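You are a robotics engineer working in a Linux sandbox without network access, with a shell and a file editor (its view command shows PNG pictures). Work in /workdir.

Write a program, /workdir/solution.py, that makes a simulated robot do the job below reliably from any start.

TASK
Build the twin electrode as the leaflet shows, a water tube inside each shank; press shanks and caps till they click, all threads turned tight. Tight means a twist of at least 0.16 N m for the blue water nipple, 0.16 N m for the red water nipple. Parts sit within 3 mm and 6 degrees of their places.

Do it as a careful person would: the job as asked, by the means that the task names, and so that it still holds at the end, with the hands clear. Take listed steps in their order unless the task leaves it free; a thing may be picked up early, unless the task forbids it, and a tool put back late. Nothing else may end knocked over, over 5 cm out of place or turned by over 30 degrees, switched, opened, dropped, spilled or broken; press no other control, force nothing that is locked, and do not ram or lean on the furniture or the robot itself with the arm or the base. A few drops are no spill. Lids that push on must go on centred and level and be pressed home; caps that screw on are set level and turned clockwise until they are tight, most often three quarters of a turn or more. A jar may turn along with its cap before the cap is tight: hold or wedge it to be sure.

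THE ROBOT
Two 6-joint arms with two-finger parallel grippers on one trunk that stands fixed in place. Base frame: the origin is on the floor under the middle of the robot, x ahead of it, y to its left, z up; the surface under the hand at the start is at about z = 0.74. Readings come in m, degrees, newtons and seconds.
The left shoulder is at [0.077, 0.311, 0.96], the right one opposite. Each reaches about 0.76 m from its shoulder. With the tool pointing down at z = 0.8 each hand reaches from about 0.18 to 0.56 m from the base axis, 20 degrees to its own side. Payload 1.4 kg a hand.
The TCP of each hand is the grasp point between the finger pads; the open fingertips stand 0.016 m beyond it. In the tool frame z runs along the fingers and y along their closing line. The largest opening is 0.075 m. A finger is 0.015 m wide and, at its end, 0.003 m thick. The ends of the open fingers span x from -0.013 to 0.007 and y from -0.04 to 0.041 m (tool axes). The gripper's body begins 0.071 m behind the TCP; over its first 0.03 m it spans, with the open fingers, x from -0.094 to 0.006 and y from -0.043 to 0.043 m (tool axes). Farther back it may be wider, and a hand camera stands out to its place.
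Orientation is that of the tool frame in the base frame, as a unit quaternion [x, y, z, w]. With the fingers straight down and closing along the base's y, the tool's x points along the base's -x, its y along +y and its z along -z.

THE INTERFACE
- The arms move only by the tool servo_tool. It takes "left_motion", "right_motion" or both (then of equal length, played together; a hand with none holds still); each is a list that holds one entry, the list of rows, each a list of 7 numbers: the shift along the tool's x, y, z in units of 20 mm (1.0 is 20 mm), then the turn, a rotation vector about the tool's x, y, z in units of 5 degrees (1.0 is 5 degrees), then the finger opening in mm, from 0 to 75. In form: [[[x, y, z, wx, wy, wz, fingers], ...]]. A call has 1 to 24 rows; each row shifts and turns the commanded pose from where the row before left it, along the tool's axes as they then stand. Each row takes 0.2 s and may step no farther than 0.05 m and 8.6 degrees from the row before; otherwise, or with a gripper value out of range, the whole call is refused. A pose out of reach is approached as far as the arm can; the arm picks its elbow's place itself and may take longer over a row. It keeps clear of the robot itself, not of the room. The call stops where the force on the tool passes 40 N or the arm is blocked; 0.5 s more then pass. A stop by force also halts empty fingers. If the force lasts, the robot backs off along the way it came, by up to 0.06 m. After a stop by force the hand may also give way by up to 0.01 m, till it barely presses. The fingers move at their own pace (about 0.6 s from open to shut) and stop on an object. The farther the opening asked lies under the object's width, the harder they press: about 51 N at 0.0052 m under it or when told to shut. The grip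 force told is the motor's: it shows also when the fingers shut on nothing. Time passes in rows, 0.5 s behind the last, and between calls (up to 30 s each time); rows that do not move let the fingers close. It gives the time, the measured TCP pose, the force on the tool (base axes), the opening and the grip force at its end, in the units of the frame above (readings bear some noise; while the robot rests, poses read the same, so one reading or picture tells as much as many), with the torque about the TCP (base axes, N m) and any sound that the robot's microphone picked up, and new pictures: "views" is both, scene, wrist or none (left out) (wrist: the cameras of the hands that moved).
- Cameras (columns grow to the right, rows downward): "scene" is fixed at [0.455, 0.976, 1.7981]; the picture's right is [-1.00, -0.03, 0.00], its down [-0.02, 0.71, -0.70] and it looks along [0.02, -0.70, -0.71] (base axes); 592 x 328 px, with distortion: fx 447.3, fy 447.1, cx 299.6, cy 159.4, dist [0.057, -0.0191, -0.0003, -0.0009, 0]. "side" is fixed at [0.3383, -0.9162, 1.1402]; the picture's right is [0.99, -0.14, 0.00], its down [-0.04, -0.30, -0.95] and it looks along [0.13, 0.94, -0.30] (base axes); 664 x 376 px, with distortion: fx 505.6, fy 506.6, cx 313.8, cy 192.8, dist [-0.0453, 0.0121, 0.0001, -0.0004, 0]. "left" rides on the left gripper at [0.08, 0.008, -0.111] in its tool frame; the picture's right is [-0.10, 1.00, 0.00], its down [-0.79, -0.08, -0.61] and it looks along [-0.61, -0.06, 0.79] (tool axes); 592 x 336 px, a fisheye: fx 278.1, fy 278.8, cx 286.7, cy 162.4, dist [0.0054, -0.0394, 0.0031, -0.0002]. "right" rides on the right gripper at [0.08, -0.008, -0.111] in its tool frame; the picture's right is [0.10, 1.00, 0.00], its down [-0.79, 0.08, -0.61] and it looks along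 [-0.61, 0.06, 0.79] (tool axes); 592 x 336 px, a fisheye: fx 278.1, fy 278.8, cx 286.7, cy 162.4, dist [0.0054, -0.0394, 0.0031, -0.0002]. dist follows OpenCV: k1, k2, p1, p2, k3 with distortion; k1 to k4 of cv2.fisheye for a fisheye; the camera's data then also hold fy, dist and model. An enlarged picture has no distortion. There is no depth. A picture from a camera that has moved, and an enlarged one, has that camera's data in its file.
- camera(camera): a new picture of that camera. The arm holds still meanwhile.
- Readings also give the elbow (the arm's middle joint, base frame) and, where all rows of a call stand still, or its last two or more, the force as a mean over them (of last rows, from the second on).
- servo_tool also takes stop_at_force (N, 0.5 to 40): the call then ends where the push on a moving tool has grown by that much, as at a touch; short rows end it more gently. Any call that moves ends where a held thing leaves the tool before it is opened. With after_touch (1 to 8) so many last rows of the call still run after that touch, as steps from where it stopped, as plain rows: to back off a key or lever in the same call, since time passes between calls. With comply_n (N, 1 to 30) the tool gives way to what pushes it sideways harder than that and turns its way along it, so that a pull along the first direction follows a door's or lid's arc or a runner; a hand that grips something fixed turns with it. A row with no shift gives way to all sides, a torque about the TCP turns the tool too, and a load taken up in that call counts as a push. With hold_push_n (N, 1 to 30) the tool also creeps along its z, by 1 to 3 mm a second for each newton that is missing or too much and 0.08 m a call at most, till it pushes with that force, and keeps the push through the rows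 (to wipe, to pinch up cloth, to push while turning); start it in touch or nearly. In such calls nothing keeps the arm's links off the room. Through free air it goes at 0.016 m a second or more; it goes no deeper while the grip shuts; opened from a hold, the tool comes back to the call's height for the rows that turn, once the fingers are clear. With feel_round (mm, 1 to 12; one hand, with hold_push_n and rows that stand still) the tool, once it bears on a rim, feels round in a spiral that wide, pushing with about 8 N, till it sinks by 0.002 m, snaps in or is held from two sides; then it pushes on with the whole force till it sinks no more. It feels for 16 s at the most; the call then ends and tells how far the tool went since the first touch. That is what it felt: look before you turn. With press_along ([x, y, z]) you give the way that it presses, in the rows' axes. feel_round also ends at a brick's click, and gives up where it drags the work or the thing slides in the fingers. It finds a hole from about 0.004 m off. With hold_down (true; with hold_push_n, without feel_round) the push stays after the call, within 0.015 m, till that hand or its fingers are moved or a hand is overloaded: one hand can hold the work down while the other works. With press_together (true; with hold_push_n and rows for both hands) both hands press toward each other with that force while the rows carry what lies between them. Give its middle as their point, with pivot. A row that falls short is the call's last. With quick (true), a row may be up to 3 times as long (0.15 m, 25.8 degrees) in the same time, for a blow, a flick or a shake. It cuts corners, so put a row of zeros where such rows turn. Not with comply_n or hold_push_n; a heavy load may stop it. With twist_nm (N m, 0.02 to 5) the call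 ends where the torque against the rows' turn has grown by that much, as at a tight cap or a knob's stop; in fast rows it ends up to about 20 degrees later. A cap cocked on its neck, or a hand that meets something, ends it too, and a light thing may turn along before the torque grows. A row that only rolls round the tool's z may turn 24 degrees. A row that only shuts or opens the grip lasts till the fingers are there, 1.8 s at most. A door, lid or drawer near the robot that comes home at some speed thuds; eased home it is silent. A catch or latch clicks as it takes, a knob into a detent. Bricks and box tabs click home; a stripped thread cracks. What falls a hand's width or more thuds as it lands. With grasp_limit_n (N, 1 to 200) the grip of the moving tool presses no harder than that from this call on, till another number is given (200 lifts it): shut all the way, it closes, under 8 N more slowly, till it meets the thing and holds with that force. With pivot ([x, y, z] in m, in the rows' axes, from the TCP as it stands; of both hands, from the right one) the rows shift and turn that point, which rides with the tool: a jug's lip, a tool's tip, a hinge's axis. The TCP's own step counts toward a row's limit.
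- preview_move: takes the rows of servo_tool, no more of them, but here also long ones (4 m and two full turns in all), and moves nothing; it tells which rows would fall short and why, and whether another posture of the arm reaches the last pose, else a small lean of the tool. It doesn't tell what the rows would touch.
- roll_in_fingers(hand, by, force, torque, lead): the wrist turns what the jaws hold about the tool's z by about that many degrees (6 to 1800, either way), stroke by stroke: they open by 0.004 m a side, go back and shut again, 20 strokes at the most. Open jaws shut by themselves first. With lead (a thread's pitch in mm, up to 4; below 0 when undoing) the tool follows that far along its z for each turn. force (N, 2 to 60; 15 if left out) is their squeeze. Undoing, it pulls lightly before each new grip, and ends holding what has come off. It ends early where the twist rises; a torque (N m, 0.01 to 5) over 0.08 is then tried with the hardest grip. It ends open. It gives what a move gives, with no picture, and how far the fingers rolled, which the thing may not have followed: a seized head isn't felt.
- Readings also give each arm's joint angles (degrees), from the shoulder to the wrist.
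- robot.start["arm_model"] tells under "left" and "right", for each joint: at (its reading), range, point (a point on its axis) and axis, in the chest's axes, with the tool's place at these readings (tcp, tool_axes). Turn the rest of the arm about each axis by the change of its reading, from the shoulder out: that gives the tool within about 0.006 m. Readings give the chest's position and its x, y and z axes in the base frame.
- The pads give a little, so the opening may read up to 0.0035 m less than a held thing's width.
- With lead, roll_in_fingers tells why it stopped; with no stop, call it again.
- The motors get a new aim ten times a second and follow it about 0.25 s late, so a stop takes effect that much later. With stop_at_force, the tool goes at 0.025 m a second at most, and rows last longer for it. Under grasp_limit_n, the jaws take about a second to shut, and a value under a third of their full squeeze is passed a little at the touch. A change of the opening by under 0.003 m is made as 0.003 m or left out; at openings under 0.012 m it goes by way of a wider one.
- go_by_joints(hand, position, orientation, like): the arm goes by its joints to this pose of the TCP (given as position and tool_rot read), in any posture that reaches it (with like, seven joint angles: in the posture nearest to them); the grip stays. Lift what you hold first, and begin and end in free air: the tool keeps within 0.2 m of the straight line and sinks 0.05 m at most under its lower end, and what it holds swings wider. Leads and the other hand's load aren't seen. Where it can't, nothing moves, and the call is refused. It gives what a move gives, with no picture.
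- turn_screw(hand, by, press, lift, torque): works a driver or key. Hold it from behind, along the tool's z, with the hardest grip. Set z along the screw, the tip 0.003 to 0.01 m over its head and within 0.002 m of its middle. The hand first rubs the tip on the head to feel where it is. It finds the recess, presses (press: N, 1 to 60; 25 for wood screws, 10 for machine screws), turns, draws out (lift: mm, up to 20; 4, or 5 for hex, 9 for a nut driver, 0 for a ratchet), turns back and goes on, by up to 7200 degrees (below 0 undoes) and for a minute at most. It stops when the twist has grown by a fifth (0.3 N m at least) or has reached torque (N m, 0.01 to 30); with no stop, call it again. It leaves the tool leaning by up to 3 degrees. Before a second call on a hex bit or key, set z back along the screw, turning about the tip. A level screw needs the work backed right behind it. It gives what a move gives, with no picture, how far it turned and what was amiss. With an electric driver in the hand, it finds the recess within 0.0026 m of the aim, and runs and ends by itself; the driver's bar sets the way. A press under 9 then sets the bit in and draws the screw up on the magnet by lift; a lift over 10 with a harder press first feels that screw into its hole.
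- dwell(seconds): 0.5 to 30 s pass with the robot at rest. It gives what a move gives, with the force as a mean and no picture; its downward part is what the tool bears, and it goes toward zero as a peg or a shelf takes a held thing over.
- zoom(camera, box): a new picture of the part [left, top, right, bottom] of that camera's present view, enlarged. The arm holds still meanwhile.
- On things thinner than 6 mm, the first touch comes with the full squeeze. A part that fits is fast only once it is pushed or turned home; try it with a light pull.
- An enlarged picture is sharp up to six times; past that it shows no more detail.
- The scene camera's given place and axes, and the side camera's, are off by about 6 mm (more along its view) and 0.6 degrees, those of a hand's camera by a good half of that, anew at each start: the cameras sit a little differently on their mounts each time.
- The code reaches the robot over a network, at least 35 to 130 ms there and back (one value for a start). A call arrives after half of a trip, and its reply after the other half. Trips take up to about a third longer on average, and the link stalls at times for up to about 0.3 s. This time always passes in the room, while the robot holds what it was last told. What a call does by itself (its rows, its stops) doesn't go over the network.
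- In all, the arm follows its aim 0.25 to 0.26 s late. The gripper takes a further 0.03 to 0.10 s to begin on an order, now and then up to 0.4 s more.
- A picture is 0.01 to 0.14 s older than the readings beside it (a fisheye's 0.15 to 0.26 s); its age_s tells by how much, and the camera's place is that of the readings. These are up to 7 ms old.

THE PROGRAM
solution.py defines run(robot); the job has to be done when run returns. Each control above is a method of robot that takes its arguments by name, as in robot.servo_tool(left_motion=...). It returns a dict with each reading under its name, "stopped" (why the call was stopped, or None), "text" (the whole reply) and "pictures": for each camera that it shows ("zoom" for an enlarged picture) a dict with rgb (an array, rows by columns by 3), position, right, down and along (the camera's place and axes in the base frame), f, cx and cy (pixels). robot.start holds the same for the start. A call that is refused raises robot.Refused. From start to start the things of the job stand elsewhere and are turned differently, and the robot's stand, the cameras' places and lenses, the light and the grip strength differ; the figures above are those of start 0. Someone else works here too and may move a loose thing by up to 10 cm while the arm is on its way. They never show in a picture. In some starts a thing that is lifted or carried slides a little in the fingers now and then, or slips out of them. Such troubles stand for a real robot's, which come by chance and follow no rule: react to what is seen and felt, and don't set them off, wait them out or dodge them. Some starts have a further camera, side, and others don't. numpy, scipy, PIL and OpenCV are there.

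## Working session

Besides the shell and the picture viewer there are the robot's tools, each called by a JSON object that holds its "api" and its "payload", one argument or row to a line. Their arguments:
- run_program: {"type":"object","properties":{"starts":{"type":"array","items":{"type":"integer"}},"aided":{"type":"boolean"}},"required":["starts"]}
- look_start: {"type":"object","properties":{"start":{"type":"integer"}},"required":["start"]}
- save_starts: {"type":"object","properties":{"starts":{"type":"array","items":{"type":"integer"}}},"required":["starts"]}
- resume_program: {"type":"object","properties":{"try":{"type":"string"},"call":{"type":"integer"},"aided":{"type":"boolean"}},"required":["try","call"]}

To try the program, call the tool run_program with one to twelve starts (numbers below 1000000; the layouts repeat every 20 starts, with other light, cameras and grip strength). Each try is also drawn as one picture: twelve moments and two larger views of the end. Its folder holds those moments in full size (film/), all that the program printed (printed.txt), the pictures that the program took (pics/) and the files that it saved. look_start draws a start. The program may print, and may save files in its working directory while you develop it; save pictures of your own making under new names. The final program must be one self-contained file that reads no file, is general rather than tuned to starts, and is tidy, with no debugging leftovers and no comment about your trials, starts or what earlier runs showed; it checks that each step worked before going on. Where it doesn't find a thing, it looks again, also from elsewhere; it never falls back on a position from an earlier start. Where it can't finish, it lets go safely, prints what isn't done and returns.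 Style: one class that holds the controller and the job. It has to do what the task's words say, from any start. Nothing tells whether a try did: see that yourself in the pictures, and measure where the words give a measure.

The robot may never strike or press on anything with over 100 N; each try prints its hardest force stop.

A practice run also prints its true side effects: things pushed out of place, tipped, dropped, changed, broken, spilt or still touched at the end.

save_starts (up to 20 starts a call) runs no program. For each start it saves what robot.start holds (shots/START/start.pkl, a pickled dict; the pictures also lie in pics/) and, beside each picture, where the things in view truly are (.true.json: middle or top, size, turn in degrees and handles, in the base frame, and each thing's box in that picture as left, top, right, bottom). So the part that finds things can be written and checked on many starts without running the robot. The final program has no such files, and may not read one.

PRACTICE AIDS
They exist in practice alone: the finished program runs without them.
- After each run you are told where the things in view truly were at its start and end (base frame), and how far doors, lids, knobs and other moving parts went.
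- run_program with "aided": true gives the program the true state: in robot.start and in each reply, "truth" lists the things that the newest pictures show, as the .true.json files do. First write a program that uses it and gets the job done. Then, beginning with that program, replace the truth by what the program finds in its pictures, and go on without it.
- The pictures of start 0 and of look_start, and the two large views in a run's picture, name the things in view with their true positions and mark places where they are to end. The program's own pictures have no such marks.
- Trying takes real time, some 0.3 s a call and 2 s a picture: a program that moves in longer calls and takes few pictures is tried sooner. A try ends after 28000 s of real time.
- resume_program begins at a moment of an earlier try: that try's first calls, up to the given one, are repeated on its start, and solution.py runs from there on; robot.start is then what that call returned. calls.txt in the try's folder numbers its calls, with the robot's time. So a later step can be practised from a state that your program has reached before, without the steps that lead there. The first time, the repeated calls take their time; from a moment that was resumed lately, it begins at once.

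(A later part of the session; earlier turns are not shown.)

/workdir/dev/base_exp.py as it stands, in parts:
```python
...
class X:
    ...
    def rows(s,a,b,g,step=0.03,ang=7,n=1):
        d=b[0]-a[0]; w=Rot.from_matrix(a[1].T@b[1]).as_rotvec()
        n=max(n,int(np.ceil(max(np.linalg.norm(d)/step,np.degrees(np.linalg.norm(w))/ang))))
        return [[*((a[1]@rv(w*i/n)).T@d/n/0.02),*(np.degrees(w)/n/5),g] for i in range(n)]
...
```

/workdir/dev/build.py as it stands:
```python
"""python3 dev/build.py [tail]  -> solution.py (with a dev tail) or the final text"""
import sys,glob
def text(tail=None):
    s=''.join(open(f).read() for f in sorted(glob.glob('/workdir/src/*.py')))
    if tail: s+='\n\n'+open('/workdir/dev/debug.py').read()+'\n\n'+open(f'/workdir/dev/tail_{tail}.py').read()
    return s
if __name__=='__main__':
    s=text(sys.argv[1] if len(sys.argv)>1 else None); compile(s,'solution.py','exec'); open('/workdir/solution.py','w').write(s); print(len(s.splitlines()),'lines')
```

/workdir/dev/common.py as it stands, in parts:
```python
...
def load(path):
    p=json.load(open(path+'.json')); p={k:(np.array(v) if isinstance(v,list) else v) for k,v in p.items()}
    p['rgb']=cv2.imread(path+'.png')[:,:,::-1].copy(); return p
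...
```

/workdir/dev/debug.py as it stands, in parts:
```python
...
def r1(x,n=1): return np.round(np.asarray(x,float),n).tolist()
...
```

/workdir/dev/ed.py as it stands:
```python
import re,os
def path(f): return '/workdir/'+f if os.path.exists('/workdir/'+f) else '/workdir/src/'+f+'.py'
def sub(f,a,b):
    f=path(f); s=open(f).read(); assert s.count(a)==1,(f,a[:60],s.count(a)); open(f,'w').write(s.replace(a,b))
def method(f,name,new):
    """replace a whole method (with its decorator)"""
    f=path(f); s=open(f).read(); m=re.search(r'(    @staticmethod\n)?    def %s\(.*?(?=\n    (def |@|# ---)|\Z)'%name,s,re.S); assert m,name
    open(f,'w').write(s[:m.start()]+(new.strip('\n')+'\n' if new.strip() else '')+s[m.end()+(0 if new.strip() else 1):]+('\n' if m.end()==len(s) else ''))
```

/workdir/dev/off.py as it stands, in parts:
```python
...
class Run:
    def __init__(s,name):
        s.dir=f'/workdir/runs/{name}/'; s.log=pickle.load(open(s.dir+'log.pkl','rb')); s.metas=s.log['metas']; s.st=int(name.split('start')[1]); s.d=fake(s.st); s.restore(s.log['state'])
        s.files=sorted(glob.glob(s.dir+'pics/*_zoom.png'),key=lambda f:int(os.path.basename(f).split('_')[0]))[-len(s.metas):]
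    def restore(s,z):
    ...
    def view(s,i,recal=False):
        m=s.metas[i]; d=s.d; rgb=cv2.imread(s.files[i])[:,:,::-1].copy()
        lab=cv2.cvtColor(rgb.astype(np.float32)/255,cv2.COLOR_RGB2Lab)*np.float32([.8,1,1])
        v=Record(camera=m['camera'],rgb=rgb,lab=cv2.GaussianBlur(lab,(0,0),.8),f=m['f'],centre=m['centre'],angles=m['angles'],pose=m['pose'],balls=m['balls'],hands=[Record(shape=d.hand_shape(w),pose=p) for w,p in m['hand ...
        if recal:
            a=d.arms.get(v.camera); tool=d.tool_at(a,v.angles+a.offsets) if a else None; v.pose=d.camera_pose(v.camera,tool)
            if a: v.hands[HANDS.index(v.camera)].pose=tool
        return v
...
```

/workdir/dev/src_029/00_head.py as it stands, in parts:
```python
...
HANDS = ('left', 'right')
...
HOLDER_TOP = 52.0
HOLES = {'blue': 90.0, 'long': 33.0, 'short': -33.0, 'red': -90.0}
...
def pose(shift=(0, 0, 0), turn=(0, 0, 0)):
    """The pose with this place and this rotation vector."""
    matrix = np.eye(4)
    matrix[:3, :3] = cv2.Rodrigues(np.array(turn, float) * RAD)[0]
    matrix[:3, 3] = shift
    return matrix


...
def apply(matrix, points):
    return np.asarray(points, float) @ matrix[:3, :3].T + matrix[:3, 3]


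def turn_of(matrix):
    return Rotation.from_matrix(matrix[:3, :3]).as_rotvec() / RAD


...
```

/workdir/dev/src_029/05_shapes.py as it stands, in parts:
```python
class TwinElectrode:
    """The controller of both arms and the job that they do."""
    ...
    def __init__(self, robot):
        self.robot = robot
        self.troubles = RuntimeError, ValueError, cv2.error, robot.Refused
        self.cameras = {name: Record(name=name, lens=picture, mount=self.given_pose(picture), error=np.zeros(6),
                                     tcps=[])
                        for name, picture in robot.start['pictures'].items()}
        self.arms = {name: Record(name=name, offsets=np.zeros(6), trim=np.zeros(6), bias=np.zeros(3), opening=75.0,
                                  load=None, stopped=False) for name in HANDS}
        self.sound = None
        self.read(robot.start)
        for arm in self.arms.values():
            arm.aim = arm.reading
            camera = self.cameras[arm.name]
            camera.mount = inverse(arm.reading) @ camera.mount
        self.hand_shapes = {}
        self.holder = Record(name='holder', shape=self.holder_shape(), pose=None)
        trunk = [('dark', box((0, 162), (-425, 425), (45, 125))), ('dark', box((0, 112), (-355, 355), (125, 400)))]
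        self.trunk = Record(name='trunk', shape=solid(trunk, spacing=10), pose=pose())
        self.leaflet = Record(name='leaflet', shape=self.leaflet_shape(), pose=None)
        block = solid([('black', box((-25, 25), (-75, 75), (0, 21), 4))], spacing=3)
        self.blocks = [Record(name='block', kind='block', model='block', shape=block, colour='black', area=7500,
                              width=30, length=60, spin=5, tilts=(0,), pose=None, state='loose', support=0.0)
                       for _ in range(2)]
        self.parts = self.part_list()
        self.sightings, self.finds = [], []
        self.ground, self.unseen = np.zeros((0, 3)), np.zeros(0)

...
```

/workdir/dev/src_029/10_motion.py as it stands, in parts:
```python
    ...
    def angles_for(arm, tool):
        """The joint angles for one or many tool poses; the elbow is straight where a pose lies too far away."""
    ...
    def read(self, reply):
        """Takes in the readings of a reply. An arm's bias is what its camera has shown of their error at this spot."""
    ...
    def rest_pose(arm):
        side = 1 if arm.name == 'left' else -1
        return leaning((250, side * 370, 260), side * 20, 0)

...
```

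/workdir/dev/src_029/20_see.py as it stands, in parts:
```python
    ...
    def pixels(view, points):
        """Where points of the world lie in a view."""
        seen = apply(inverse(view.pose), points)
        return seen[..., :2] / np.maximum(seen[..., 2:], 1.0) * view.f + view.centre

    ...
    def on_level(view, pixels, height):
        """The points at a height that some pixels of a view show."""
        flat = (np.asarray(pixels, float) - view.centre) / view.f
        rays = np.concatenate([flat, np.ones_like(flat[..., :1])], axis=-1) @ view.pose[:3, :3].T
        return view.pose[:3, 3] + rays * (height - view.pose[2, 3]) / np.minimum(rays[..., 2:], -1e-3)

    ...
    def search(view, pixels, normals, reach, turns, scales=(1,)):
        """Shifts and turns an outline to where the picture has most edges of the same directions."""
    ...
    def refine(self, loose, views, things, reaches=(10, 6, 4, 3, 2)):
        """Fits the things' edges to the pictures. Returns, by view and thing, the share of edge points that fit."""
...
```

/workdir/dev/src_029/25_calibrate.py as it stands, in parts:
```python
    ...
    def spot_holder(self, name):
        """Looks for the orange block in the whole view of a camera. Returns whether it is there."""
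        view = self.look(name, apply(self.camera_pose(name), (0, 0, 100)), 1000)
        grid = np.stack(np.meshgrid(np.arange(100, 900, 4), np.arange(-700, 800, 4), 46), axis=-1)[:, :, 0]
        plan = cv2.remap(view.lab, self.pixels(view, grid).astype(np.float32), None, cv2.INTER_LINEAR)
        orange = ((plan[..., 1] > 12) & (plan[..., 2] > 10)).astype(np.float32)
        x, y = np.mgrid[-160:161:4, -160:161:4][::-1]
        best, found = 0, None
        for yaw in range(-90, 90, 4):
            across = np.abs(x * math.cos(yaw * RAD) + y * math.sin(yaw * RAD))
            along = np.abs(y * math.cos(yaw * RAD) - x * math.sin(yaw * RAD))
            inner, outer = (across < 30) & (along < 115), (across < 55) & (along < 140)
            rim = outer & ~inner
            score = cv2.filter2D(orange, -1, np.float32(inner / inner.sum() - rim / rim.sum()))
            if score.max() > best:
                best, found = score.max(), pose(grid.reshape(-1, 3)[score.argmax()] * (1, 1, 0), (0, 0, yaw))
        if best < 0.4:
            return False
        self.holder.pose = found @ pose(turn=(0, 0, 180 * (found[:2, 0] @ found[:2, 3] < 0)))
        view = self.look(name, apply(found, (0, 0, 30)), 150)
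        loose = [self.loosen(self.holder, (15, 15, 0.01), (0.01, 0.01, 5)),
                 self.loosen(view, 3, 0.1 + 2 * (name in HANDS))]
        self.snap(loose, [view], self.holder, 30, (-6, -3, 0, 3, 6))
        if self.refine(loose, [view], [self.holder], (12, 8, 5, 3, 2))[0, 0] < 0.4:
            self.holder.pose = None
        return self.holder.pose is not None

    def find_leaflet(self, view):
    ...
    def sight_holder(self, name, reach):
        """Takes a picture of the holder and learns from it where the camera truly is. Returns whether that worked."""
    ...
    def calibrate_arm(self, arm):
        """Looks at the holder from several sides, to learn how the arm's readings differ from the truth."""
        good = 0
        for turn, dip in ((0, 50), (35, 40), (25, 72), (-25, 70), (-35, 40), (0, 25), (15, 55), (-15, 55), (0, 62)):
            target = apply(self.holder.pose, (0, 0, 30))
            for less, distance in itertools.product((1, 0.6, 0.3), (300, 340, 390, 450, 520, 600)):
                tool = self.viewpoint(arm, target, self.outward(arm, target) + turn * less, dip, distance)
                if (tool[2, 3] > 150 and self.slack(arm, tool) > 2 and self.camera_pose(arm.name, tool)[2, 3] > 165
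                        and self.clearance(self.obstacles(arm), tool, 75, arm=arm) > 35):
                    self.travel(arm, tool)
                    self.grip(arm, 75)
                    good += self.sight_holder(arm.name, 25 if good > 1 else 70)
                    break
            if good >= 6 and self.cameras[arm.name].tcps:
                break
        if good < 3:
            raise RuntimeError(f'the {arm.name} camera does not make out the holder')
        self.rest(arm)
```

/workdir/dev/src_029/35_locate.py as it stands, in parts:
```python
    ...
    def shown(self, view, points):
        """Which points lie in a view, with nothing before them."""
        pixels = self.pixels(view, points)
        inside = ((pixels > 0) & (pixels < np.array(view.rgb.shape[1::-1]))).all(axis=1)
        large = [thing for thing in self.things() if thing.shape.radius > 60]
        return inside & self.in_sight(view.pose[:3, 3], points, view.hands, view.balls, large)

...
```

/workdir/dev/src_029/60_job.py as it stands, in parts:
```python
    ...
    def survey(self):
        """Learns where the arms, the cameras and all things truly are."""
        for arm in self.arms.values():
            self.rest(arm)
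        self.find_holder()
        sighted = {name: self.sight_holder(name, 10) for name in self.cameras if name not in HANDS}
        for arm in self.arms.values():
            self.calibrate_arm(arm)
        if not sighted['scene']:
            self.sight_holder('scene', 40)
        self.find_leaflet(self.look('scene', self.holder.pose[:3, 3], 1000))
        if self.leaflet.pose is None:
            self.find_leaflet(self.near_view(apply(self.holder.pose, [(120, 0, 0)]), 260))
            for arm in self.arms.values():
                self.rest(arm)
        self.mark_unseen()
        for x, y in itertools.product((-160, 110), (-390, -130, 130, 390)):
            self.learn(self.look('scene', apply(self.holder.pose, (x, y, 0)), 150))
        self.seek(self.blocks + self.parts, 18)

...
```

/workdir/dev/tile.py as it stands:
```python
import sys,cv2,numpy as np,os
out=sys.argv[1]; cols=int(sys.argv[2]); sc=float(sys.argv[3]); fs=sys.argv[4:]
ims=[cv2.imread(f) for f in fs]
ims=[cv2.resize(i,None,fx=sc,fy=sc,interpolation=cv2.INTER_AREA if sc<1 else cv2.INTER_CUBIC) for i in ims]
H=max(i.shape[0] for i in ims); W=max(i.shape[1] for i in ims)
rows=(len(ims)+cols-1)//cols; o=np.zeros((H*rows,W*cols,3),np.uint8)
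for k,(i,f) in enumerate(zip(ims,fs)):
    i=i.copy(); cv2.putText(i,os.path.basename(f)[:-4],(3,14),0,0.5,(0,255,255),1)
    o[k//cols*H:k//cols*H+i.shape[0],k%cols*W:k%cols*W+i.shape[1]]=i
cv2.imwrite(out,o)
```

View /workdir/dev/t.png

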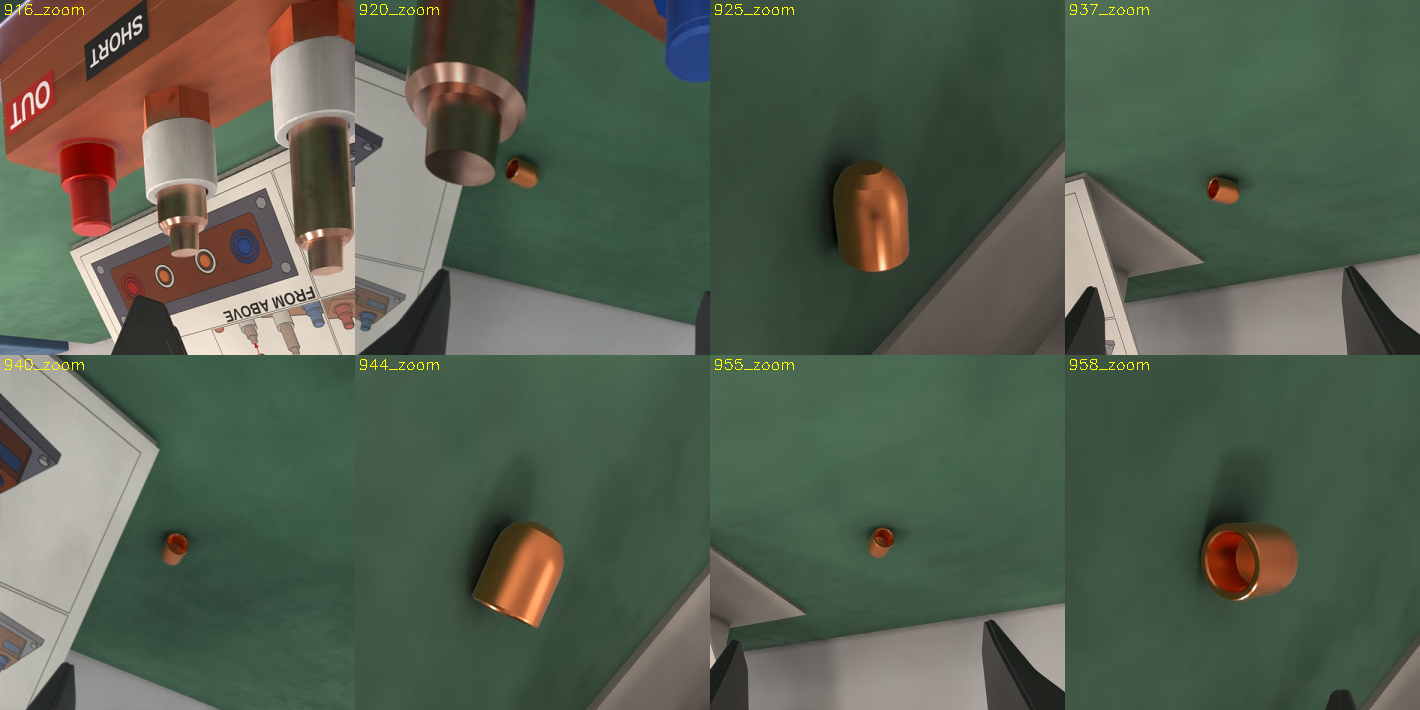

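```bash
cd /workdir; ls runs/029_start120/pics | grep png | sort -n | tail -64 | tr '\n' ' ' | sed 's/_zoom.png//g'; echo; ls runs/029_start137/pics | grep png | sort -n | tail -40 | tr '\n' ' '| sed 's/_zoom.png//g'
```

```text
922 923 926 930 942 943 948 949 952 953 957 958 962 963 967 970 982 983 989 990 995 996 998 999 1003 1004 1009 1010 1013 1016 1029 1030 1032 1033 1035 1036 1040 1041 1045 1054 1055 1059 1060 1064 1065 1068 1069 1072 1075 1087 1088 1091 1092 1094 1095 1099 1100 1104 1114 1115 1120 1121 1124 1125 
901 902 907 908 910 911 916 917 921 934 935 939 940 943 944 948 951 954 955 958 961 964 965 968 971 974 975 978 982 985 988 991 995 998 1001 1004 1007 1010 1013 1016 
```

```bash
cd /workdir; P=runs/029_start120/pics; python3 dev/tile.py dev/t.png 6 0.45 $(for n in 998 999 1003 1004 1009 1010 1013 1016 1029 1030 1032 1033 1035 1036 1040 1041 1124 1125; do echo $P/${n}_zoom.png; done); P=runs/029_start137/pics; python3 dev/tile.py dev/t2.png 6 0.45 $(for n in 944 948 951 954 955 958 961 964 965 968 971 974; do echo $P/${n}_zoom.png; done)
```

```text
(no output)
```

View /workdir/dev/t.png

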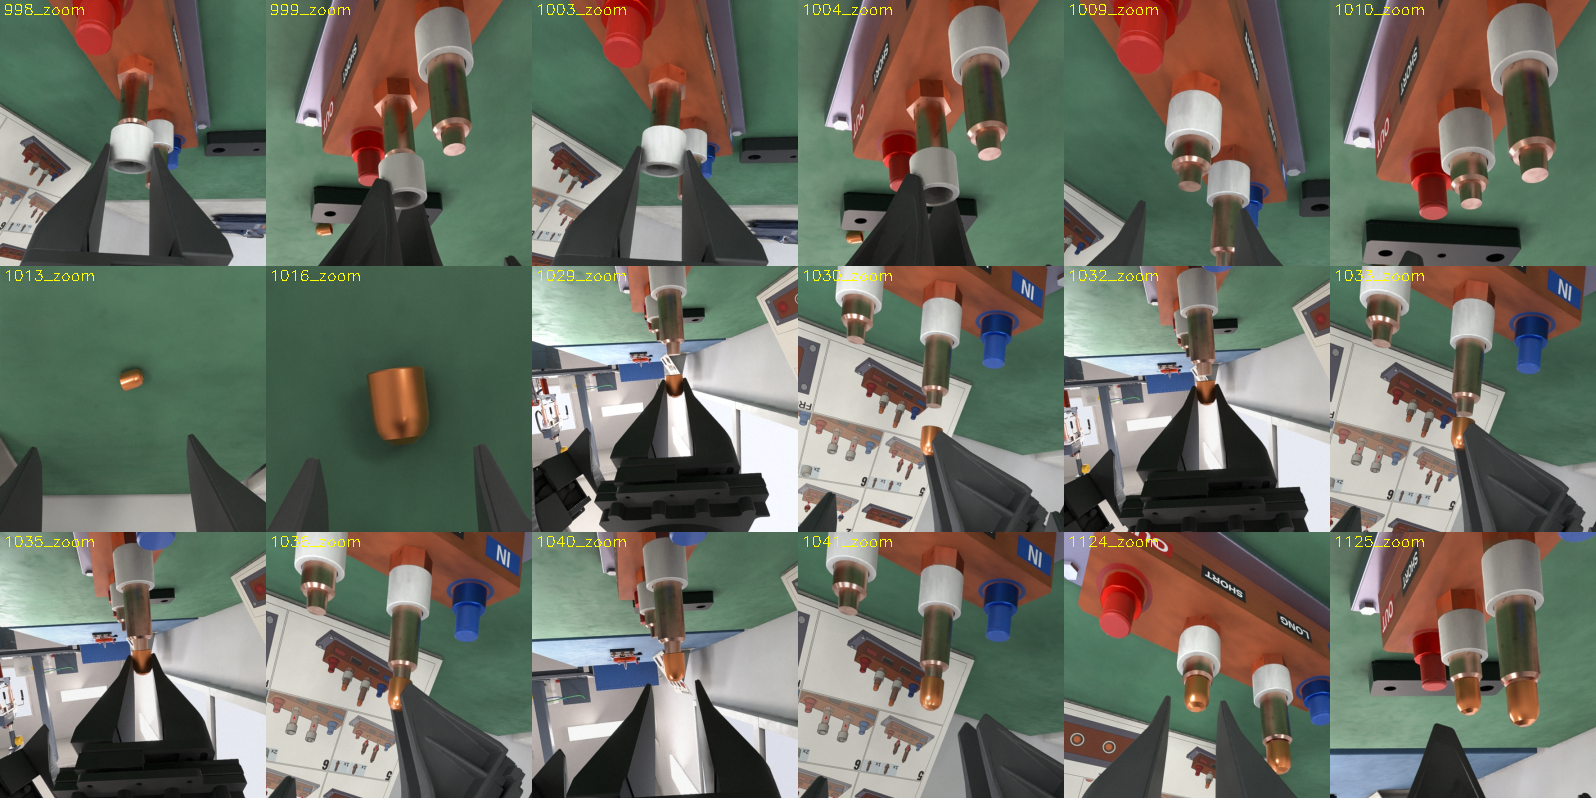

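View /workdir/dev/t2.png

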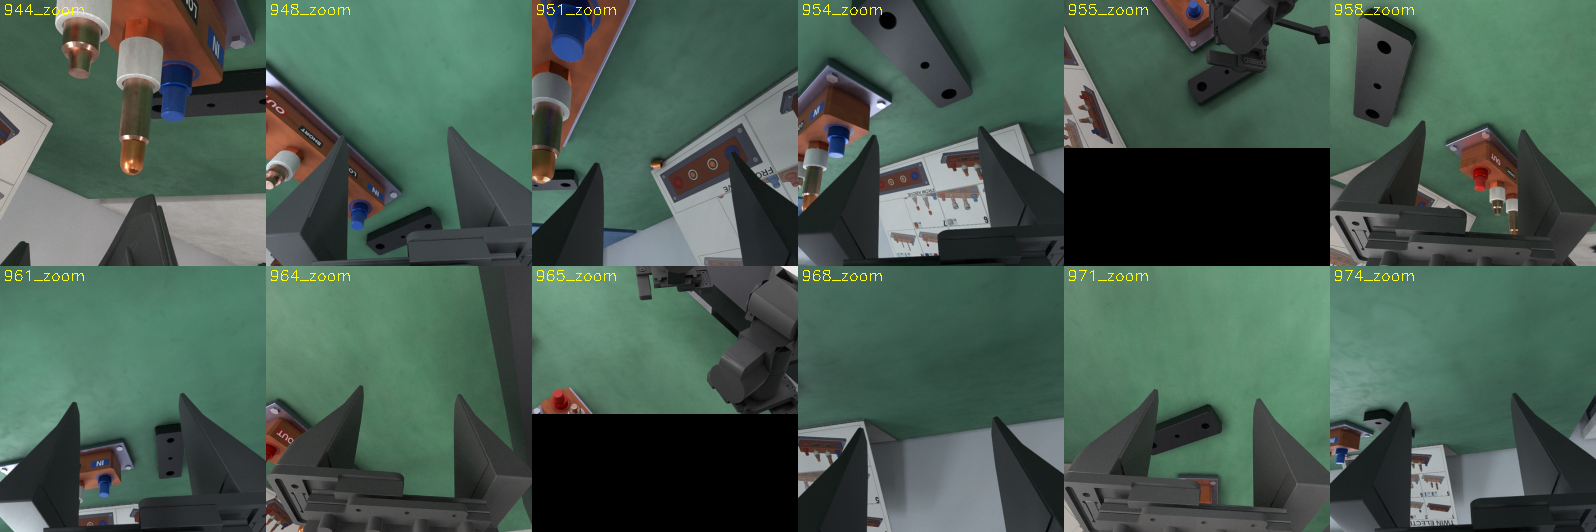

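```bash
cd /workdir; python3 - <<'E'
import glob,re,collections
out=collections.Counter(); rows=[]
for f in sorted(glob.glob('runs/02[5678]_*/notes.txt')):
    L=open(f).read().split('\n'); step=''
    for i,l in enumerate(L):
        if 'STEP' in l: step=l.split('STEP ')[1]
        m=re.search(r'  press (\d+) (\w+) tilt ([\d.]+)',l)
        if m and 'welding' in step:
            nx=[x for x in L[i+1:i+4] if '  m [' in x][0]
            z=float(re.search(r'-> \[[^,]+, [^,]+, ([\d.]+)',nx).group(1)); t=re.search(r'true \[[^,]+, [^,]+, ([\d.]+)',nx)
            seat=126 if 'long' in step else 102
            heard=[x.split('heard:')[1].strip() for x in L[i-3:i] if 'heard' in x]
            out[(m.group(1),m.group(2),float(t.group(1))-seat if t else None)]+=1
            if t and float(t.group(1))-seat>0.5 : rows.append((f[5:-10],step[:5],m.group(1),m.group(2),m.group(3),round(z-seat,1),float(t.group(1))-seat,heard))
for k in sorted(out,key=str): print(k,out[k])
for r in rows: print(r)
E
cat > dev/t1.py <<'E'
from off import *
import json
from common import load
st=pickle.load(open('/workdir/shots/132/start.pkl','rb'))
pics=iter(sorted(glob.glob('/workdir/runs/029_start132/pics/*_zoom.png')))
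class R:
    start=st; Refused=Exception
    def zoom(s,**k):
        f=next(pics); print('pic',f[-12:],k); return dict(text='',pictures=dict(zoom=load(f[:-4])))
d=TwinElectrode(R())
for a in d.arms.values():
    a.angles=d.angles_for(a,d.rest_pose(a)); a.pose=d.rest_pose(a)
print(d.spot_holder('scene'),d.holder.pose[:3,3],turn_of(d.holder.pose))
print(d.sight_holder('scene',10),d.sight_holder('side',10))
E
cd dev; python3 t1.py
```

```text
('21', 'snap', 0.0) 45
('21', 'snap', 1.0) 1
('027_start56', 'short', '21', 'snap', '24.0', 0.2, 1.0, ['snap'])
pic 003_zoom.png {'camera': 'scene', 'box': [0, 0, 592, 328]}
pic 005_zoom.png {'camera': 'scene', 'box': [170, 79, 399, 206]}
True [494.032   46.7465  -0.    ] [ 0.      0.     24.2144]
pic 006_zoom.png {'camera': 'scene', 'box': [167, 84, 400, 213]}
pic 007_zoom.png {'camera': 'side', 'box': [184, 154, 461, 310]}
True False
```

```bash
cd /workdir; for f in $(grep -l SHOVE runs/02[2-8]_*/notes.txt); do echo "== $f"; awk '/STEP/{s=$0} /identify/{id=$0} /SHOVE/{print s; print id; print; n=1; next} n&&/identify/{print "   then" $0; n=0}' $f | cut -c1-150; done; ls runs | grep -E "start(13|33|53|73|93|113)$"
```

```text
== runs/025_start1/notes.txt
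[91 t120] STEP long shank loose
[94 t128]   identify left [0.83, 0.45] [591.0, 77.0, 12.0] [-0.1, 0.99, -0.05]
[94 t128]   SHOVE left 3.8 [-0.0, -53.0, 0.0] [588.2, 136.4, 27.5] [0.29, -0.5, -0.82]
   then[103 t159]   identify left [0.84, 0.37] [590.0, 75.0, 12.0] [-0.1, 0.99, -0.06]
[100 t155] STEP long shank loose
[103 t159]   identify left [0.84, 0.37] [590.0, 75.0, 12.0] [-0.1, 0.99, -0.06]
[103 t159]   SHOVE left 3.8 [-0.0, -53.0, 0.0] [587.6, 134.6, 27.5] [0.29, -0.5, -0.82]
   then[118 t204]   identify left [0.37, 0.13] [585.0, 34.0, 12.0] [0.1, -0.99, -0.05]
[115 t200] STEP long shank loose
[124 t213]   identify left [0.88, 0.48] [589.0, 74.0, 13.0] [-0.1, 0.99, -0.06]
[124 t213]   SHOVE left 4.3 [-0.0, -53.0, 0.0] [586.3, 133.4, 33.0] [0.29, -0.5, -0.82]
   then[141 t267]   identify left [0.81, 0.38] [591.0, 77.0, 12.0] [-0.09, 0.99, -0.06]
[135 t259] STEP long shank loose
[141 t267]   identify left [0.81, 0.38] [591.0, 77.0, 12.0] [-0.09, 0.99, -0.06]
[141 t267]   SHOVE left 3.9 [-0.0, -53.0, 0.0] [588.2, 136.4, 27.5] [0.29, -0.5, -0.82]
   then[150 t296]   identify left [0.81, 0.33] [590.0, 74.0, 12.0] [-0.09, 0.99, -0.06]
[147 t293] STEP long shank loose
[150 t296]   identify left [0.81, 0.33] [590.0, 74.0, 12.0] [-0.09, 0.99, -0.06]
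[150 t296]   SHOVE left 4.0 [-0.0, -53.0, 0.0] [587.3, 134.0, 27.5] [0.29, -0.5, -0.82]
   then[159 t328]   identify left [0.83, 0.37] [590.0, 75.0, 12.0] [-0.09, 0.99, -0.06]
[156 t325] STEP long shank loose
[159 t328]   identify left [0.83, 0.37] [590.0, 75.0, 12.0] [-0.09, 0.99, -0.06]
[159 t328]   SHOVE left 4.0 [-0.0, -53.0, 0.0] [587.4, 134.9, 27.5] [0.29, -0.5, -0.82]
   then[168 t363]   identify left [0.88, 0.42] [590.0, 75.0, 12.0] [-0.09, 0.99, -0.06]
[165 t359] STEP long shank loose
[168 t363]   identify left [0.88, 0.42] [590.0, 75.0, 12.0] [-0.09, 0.99, -0.06]
[168 t363]   SHOVE left 4.1 [-0.0, -53.0, 0.0] [587.2, 134.7, 27.5] [0.29, -0.5, -0.82]
== runs/025_start13/notes.txt
[86 t109] STEP long shank's welding cap loose
[89 t114]   identify left [0.94, 0.21] [720.0, 49.0, 8.0] [0.25, 0.97, -0.0]
[89 t114]   SHOVE left -9.3 [-51.0, 14.0, 0.0] [743.9, 41.2, 27.8] [0.69, -0.5, -0.53]
   then[103 t141]   identify left [0.93, 0.14] [698.0, 52.0, 8.0] [0.21, 0.98, -0.0]
== runs/025_start14/notes.txt
[93 t130] STEP short shank loose
[96 t134]   identify right [0.76, 0.45] [778.0, -193.0, 12.0] [-0.99, 0.15, -0.06]
[96 t134]   SHOVE right -8.8 [-27.0, -46.0, 0.0] [764.3, -165.3, 21.6] [0.79, 0.17, -0.59]
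   then[111 t162]   identify right [0.8, 0.45] [777.0, -202.0, 12.0] [-0.94, -0.33, -0.05]
[108 t158] STEP short shank loose
[111 t162]   identify right [0.8, 0.45] [777.0, -202.0, 12.0] [-0.94, -0.33, -0.05]
[111 t162]   SHOVE right -9.7 [-27.0, -46.0, 0.0] [770.3, -179.6, 21.6] [0.79, 0.17, -0.59]
   then[126 t190]   identify right [0.81, 0.49] [778.0, -208.0, 12.0] [-0.77, -0.63, -0.05]
[123 t186] STEP short shank loose
[126 t190]   identify right [0.81, 0.49] [778.0, -208.0, 12.0] [-0.77, -0.63, -0.05]
[126 t190]   SHOVE right -6.3 [-46.0, 26.0, 0.0] [780.5, -239.6, 26.2] [0.83, 0.18, -0.53]
   then[141 t218]   identify right [0.72, 0.43] [774.0, -202.0, 12.0] [-0.97, -0.22, -0.05]
[138 t214] STEP short shank loose
[141 t218]   identify right [0.72, 0.43] [774.0, -202.0, 12.0] [-0.97, -0.22, -0.05]
[141 t218]   SHOVE right -10.6 [-27.0, -46.0, 0.0] [764.7, -178.9, 21.6] [0.79, 0.17, -0.59]
   then[156 t246]   identify right [0.8, 0.45] [776.0, -208.0, 12.0] [-0.79, -0.61, -0.05]
[153 t242] STEP short shank loose
[156 t246]   identify right [0.8, 0.45] [776.0, -208.0, 12.0] [-0.79, -0.61, -0.05]
[156 t246]   SHOVE right -6.9 [-51.0, 14.0, 0.0] [783.9, -233.2, 29.2] [0.77, 0.34, -0.53]
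   then[170 t272]   identify right [0.77, 0.45] [771.0, -203.0, 12.0] [-0.94, -0.33, -0.05]
[181 t291] STEP short shank loose
[185 t295]   identify right [0.78, 0.37] [783.0, -210.0, 12.0] [-1.0, 0.06, -0.06]
[185 t295]   SHOVE right -8.8 [-27.0, -46.0, 0.0] [769.6, -184.5, 21.6] [0.79, 0.17, -0.59]
== runs/025_start21/notes.txt
[90 t112] STEP long shank loose
[93 t120]   identify left [0.77, 0.46] [590.0, 76.0, 12.0] [-0.1, 0.99, -0.05]
[93 t120]   SHOVE left 3.5 [-0.0, -53.0, 0.0] [587.7, 135.7, 27.5] [0.29, -0.5, -0.82]
   then[107 t162]   identify left [0.76, 0.22] [590.0, 52.0, 12.0] [-0.09, 0.99, -0.05]
[104 t159] STEP long shank loose
[107 t162]   identify left [0.76, 0.22] [590.0, 52.0, 12.0] [-0.09, 0.99, -0.05]
[107 t162]   SHOVE left 3.7 [-0.0, -53.0, 0.0] [587.4, 111.4, 27.5] [0.29, -0.5, -0.82]
   then[120 t201]   identify left [0.73, 0.3] [590.0, 50.0, 12.0] [-0.09, 0.99, -0.06]
[117 t197] STEP long shank loose
[120 t201]   identify left [0.73, 0.3] [590.0, 50.0, 12.0] [-0.09, 0.99, -0.06]
[120 t201]   SHOVE left 3.8 [-0.0, -53.0, 0.0] [587.3, 109.7, 27.5] [0.29, -0.5, -0.82]
   then[134 t243]   identify left [0.76, 0.39] [589.0, 49.0, 12.0] [-0.09, 0.99, -0.05]
[131 t239] STEP long shank loose
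[134 t243]   identify left [0.76, 0.39] [589.0, 49.0, 12.0] [-0.09, 0.99, -0.05]
[134 t243]   SHOVE left 4.2 [-0.0, -53.0, 0.0] [586.7, 108.9, 33.0] [0.29, -0.5, -0.82]
   then[143 t273]   identify left [0.78, 0.36] [590.0, 49.0, 12.0] [-0.09, 0.99, -0.05]
[140 t269] STEP long shank loose
[143 t273]   identify left [0.78, 0.36] [590.0, 49.0, 12.0] [-0.09, 0.99, -0.05]
[143 t273]   SHOVE left 3.7 [-0.0, -53.0, 0.0] [587.5, 108.9, 27.5] [0.29, -0.5, -0.82]
   then[158 t317]   identify left [0.78, 0.34] [589.0, 49.0, 12.0] [-0.09, 0.99, -0.06]
[155 t313] STEP long shank loose
[158 t317]   identify left [0.78, 0.34] [589.0, 49.0, 12.0] [-0.09, 0.99, -0.06]
[158 t317]   SHOVE left 4.0 [-0.0, -53.0, 0.0] [587.1, 108.5, 27.5] [0.29, -0.5, -0.82]
   then[167 t351]   identify left [0.75, 0.4] [590.0, 48.0, 12.0] [-0.08, 0.99, -0.05]
[164 t348] STEP long shank loose
[167 t351]   identify left [0.75, 0.4] [590.0, 48.0, 12.0] [-0.08, 0.99, -0.05]
[167 t351]   SHOVE left 3.8 [-0.0, -53.0, 0.0] [587.5, 108.2, 27.5] [0.29, -0.5, -0.82]
== runs/025_start33/notes.txt
[93 t126] STEP long shank's welding cap loose
[96 t132]   identify left [0.96, 0.15] [722.0, 50.0, 8.0] [0.29, 0.96, -0.0]
[96 t132]   SHOVE left -8.8 [-51.0, 14.0, 0.0] [745.6, 42.0, 27.8] [0.69, -0.5, -0.53]
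   then[110 t161]   identify left [0.93, 0.17] [699.0, 53.0, 8.0] [0.26, 0.96, -0.0]
== runs/025_start53/notes.txt
[79 t104] STEP long shank's welding cap loose
[82 t109]   identify left [0.92, 0.14] [718.0, 48.0, 8.0] [0.29, 0.96, -0.0]
[82 t109]   SHOVE left -9.1 [-51.0, 14.0, 0.0] [742.0, 39.9, 27.8] [0.69, -0.5, -0.53]
   then[96 t136]   identify left [0.92, 0.17] [695.0, 52.0, 8.0] [0.25, 0.97, -0.0]
== runs/026_start1/notes.txt
[90 t131] STEP long shank loose
[93 t142]   identify left [0.83, 0.35] [591.0, 76.0, 12.0] [-0.1, 0.99, -0.06]
[93 t142]   SHOVE left 3.8 [-0.0, -53.0, 0.0] [588.0, 136.0, 27.5] [0.29, -0.5, -0.82]
   then[109 t200]   identify left [0.87, 0.44] [592.0, 36.0, 12.0] [-0.11, 0.99, -0.06]
== runs/026_start41/notes.txt
[84 t120] STEP long shank loose
[87 t130]   identify left [0.8, 0.36] [591.0, 76.0, 12.0] [-0.1, 0.99, -0.05]
[87 t130]   SHOVE left 4.0 [-0.0, -53.0, 0.0] [588.5, 135.4, 33.0] [0.29, -0.5, -0.82]
   then[103 t189]   identify left [0.84, 0.36] [593.0, 75.0, 12.0] [-0.08, 1.0, -0.05]
[99 t182] STEP long shank loose
[103 t189]   identify left [0.84, 0.36] [593.0, 75.0, 12.0] [-0.08, 1.0, -0.05]
[103 t189]   SHOVE left 3.7 [-0.0, -53.0, 0.0] [591.2, 134.6, 24.5] [0.29, -0.5, -0.82]
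   then[117 t243]   identify left [0.8, 0.31] [594.0, 33.0, 12.0] [-0.12, 0.99, -0.05]
== runs/027_start61/notes.txt
[740 t1312] STEP long shank loose
[744 t1321]   identify right [0.85, 0.42] [588.0, 80.0, 12.0] [-0.11, 0.99, -0.04]
[744 t1321]   SHOVE left 4.6 [-0.0, -53.0, 0.0] [584.8, 141.4, 31.8] [0.31, -0.14, -0.94]
   then[760 t1383]   identify left [0.88, 0.38] [593.0, 53.0, 12.0] [-0.03, 1.0, -0.06]
[756 t1375] STEP long shank loose
[760 t1383]   identify left [0.88, 0.38] [593.0, 53.0, 12.0] [-0.03, 1.0, -0.06]
[760 t1383]   SHOVE right 2.8 [14.0, 51.0, 0.0] [591.4, -6.4, 28.7] [0.38, 0.66, -0.64]
   then[775 t1438]   identify left [0.84, 0.3] [593.0, 88.0, 12.0] [-0.14, 0.99, -0.05]
[772 t1436] STEP long shank loose
[775 t1438]   identify left [0.84, 0.3] [593.0, 88.0, 12.0] [-0.14, 0.99, -0.05]
[775 t1438]   SHOVE left 2.7 [-0.0, -53.0, 0.0] [589.0, 149.8, 20.3] [0.31, -0.14, -0.94]
   then[791 t1498]   identify left [0.83, 0.4] [597.0, 55.0, 12.0] [-0.14, 0.99, -0.05]
== runs/027_start73/notes.txt
[867 t1578] STEP long shank's welding cap loose
[870 t1584]   identify left [0.95, 0.16] [721.0, 50.0, 8.0] [0.26, 0.96, -0.0]
[870 t1584]   SHOVE left -9.1 [-51.0, 14.0, 0.0] [744.5, 42.5, 27.8] [0.69, -0.5, -0.53]
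   then[885 t1616]   identify left [0.93, 0.18] [697.0, 54.0, 8.0] [0.24, 0.97, -0.0]
== runs/028_start101/notes.txt
[542 t972] STEP long shank loose
[546 t980]   identify right [0.85, 0.42] [589.0, 76.0, 12.0] [-0.1, 0.99, -0.04]
[546 t980]   SHOVE left 4.7 [-0.0, -53.0, 0.0] [586.0, 136.2, 33.0] [0.29, -0.5, -0.82]
   then[563 t1042]   identify left [0.84, 0.31] [592.0, 69.0, 12.0] [-0.06, 1.0, -0.05]
[559 t1035] STEP long shank loose
[563 t1042]   identify left [0.84, 0.31] [592.0, 69.0, 12.0] [-0.06, 1.0, -0.05]
[563 t1042]   SHOVE left 7.6 [-0.0, -53.0, 0.0] [590.5, 130.4, 20.3] [0.31, -0.14, -0.94]
   then[577 t1098]   identify left [0.86, 0.4] [595.0, 35.0, 12.0] [-0.05, 1.0, -0.05]
008_start33
025_start13
025_start33
025_start53
027_start73
```

```bash
cd /workdir/dev; export OMP_NUM_THREADS=1; cat > t1.py <<'E'
from off import *
import json
from common import load
for name in sorted(os.path.basename(f) for f in glob.glob('/workdir/runs/02[78]_*'))+[os.path.basename(f) for f in glob.glob('/workdir/runs/026_*')]:
    try: r=Run(name)
    except Exception as e: continue
    d=r.d; out=[]
    for cam in ('scene','side'):
        I=[i for i,m in enumerate(r.metas[:5]) if m['camera']==cam]
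        if not I or cam not in d.cameras: continue
        i=I[-1]; v=r.view(i); ref=r.log['state']['mounts'][cam]
        v.pose=r.metas[i]['given']; d.look=lambda *a:v; d.calibrate=lambda:None; d.sightings=[]
        P=apply(d.holder.pose,[(0,0,30),(150,250,0),(-150,-250,0)])
        def off(T): 
            a=Record(**vars(v)); a.pose=T; b=Record(**vars(v)); b.pose=ref
            return np.linalg.norm(d.on_level(a,d.pixels(b,P),P[:,2:])-P,axis=1)
        o=off(v.pose); ok=d.sight_holder(cam,40)
        out.append((cam,r1(o[0],0),r1(off(d.holder.pose@d.sightings[0].relative),0) if ok else None))
    print(name,out,flush=True)
E
python3 t1.py
```

```text
027_start44 [('scene', 3.0, [0.0, 1.0, 1.0]), ('side', 6.0, [0.0, 0.0, 0.0])]
027_start51 [('scene', 0.0, None), ('side', 11.0, [0.0, 2.0, 0.0])]
027_start55 [('scene', 15.0, [0.0, 1.0, 1.0]), ('side', 8.0, [0.0, 2.0, 4.0])]
027_start56 [('scene', 3.0, [0.0, 0.0, 1.0]), ('side', 17.0, [0.0, 0.0, 0.0])]
027_start57 [('scene', 7.0, [0.0, 0.0, 0.0]), ('side', 9.0, [0.0, 0.0, 0.0])]
027_start58 [('scene', 23.0, [0.0, 1.0, 2.0]), ('side', 23.0, [0.0, 0.0, 1.0])]
027_start61 [('scene', 30.0, [3.0, 7.0, 5.0]), ('side', 5.0, [0.0, 0.0, 0.0])]
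027_start62 [('scene', 35.0, [0.0, 0.0, 0.0]), ('side', 28.0, [0.0, 1.0, 1.0])]
027_start66 [('scene', 62.0, [6.0, 9.0, 1.0]), ('side', 31.0, [0.0, 1.0, 0.0])]
027_start70 [('scene', 7.0, [0.0, 1.0, 1.0]), ('side', 9.0, [0.0, 0.0, 0.0])]
027_start73 [('scene', 6.0, [0.0, 1.0, 0.0]), ('side', 16.0, [0.0, 0.0, 0.0])]
027_start94 [('scene', 20.0, [0.0, 0.0, 0.0]), ('side', 27.0, [0.0, 3.0, 2.0])]
028_start100 [('scene', 18.0, [0.0, 1.0, 1.0]), ('side', 8.0, [0.0, 0.0, 0.0])]
028_start101 [('scene', 18.0, [0.0, 1.0, 0.0]), ('side', 18.0, [0.0, 1.0, 1.0])]
028_start103 [('scene', 28.0, [0.0, 0.0, 1.0]), ('side', 8.0, [0.0, 2.0, 1.0])]
028_start105 [('scene', 8.0, [0.0, 0.0, 1.0]), ('side', 12.0, [0.0, 0.0, 0.0])]
028_start106 [('scene', 42.0, [1.0, 2.0, 2.0]), ('side', 28.0, [1.0, 3.0, 2.0])]
028_start107 [('scene', 17.0, [0.0, 1.0, 2.0]), ('side', 3.0, [0.0, 0.0, 0.0])]
028_start108 [('scene', 18.0, [0.0, 0.0, 0.0]), ('side', 12.0, [0.0, 0.0, 0.0])]
028_start109 [('scene', 19.0, [0.0, 0.0, 0.0]), ('side', 36.0, [0.0, 1.0, 2.0])]
028_start110 [('scene', 16.0, [0.0, 1.0, 1.0]), ('side', 13.0, [0.0, 0.0, 0.0])]
028_start111 [('scene', 24.0, [2.0, 13.0, 7.0]), ('side', 16.0, [3.0, 3.0, 12.0])]
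028_start112 [('scene', 4.0, [0.0, 0.0, 0.0]), ('side', 4.0, [1.0, 4.0, 2.0])]
028_start119 [('scene', 19.0, [0.0, 1.0, 0.0]), ('side', 14.0, [0.0, 0.0, 0.0])]
026_start74 [('scene', 40.0, [0.0, 1.0, 1.0]), ('side', 27.0, [0.0, 0.0, 1.0])]
026_start1 [('scene', 32.0, [0.0, 1.0, 0.0]), ('side', 13.0, [0.0, 1.0, 1.0])]
026_start41 [('scene', 6.0, [0.0, 1.0, 1.0]), ('side', 18.0, [0.0, 0.0, 0.0])]
026_start14 [('scene', 6.0, [0.0, 1.0, 1.0]), ('side', 29.0, [0.0, 1.0, 1.0])]
```

```bash
cd /workdir/dev; cat > e.py <<'E'
from ed import *
sub('25_calibrate',"""        self.holder.pose = found @ pose(turn=(0, 0, 180 * (found[:2, 0] @ found[:2, 3] < 0)))
""","""        before, self.holder.pose = self.holder.pose, found @ pose(turn=(0, 0, 180 * (found[:2, 0] @ found[:2, 3] < 0)))
""")
sub('25_calibrate',"""        if self.refine(loose, [view], [self.holder], (12, 8, 5, 3, 2))[0, 0] < 0.4:
            self.holder.pose = None
        return self.holder.pose is not None
""","""        share = self.refine(loose, [view], [self.holder], (12, 8, 5, 3, 2))[0, 0]
        holes = apply(self.holder.pose, [(0, y, HOLDER_TOP + 2) for y in HOLES.values()])
        spotted = share > 0.4 and self.shown(view, holes).sum() >= 3
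        self.holder.pose = self.holder.pose if spotted else before
        return spotted
""")
sub('25_calibrate',"""                    good += self.sight_holder(arm.name, 25 if good > 1 else 70)
""","""                    good += self.sight_holder(arm.name, 25 if good > 1 else 70)
                    if not self.sightings and self.spot_holder(arm.name):
                        good += self.sight_holder(arm.name, 25)
""")
sub('60_job',"""        sighted = {name: self.sight_holder(name, 10) for name in self.cameras if name not in HANDS}
        for arm in self.arms.values():
            self.calibrate_arm(arm)
        if not sighted['scene']:
            self.sight_holder('scene', 40)
""","""        for arm in self.arms.values():
            self.calibrate_arm(arm)
        for name in self.cameras:
            if name not in HANDS:
                self.sight_holder(name, 45)
""")
E
python3 e.py; cd ..; python3 dev/build.py run
```

```text
2239 lines
```

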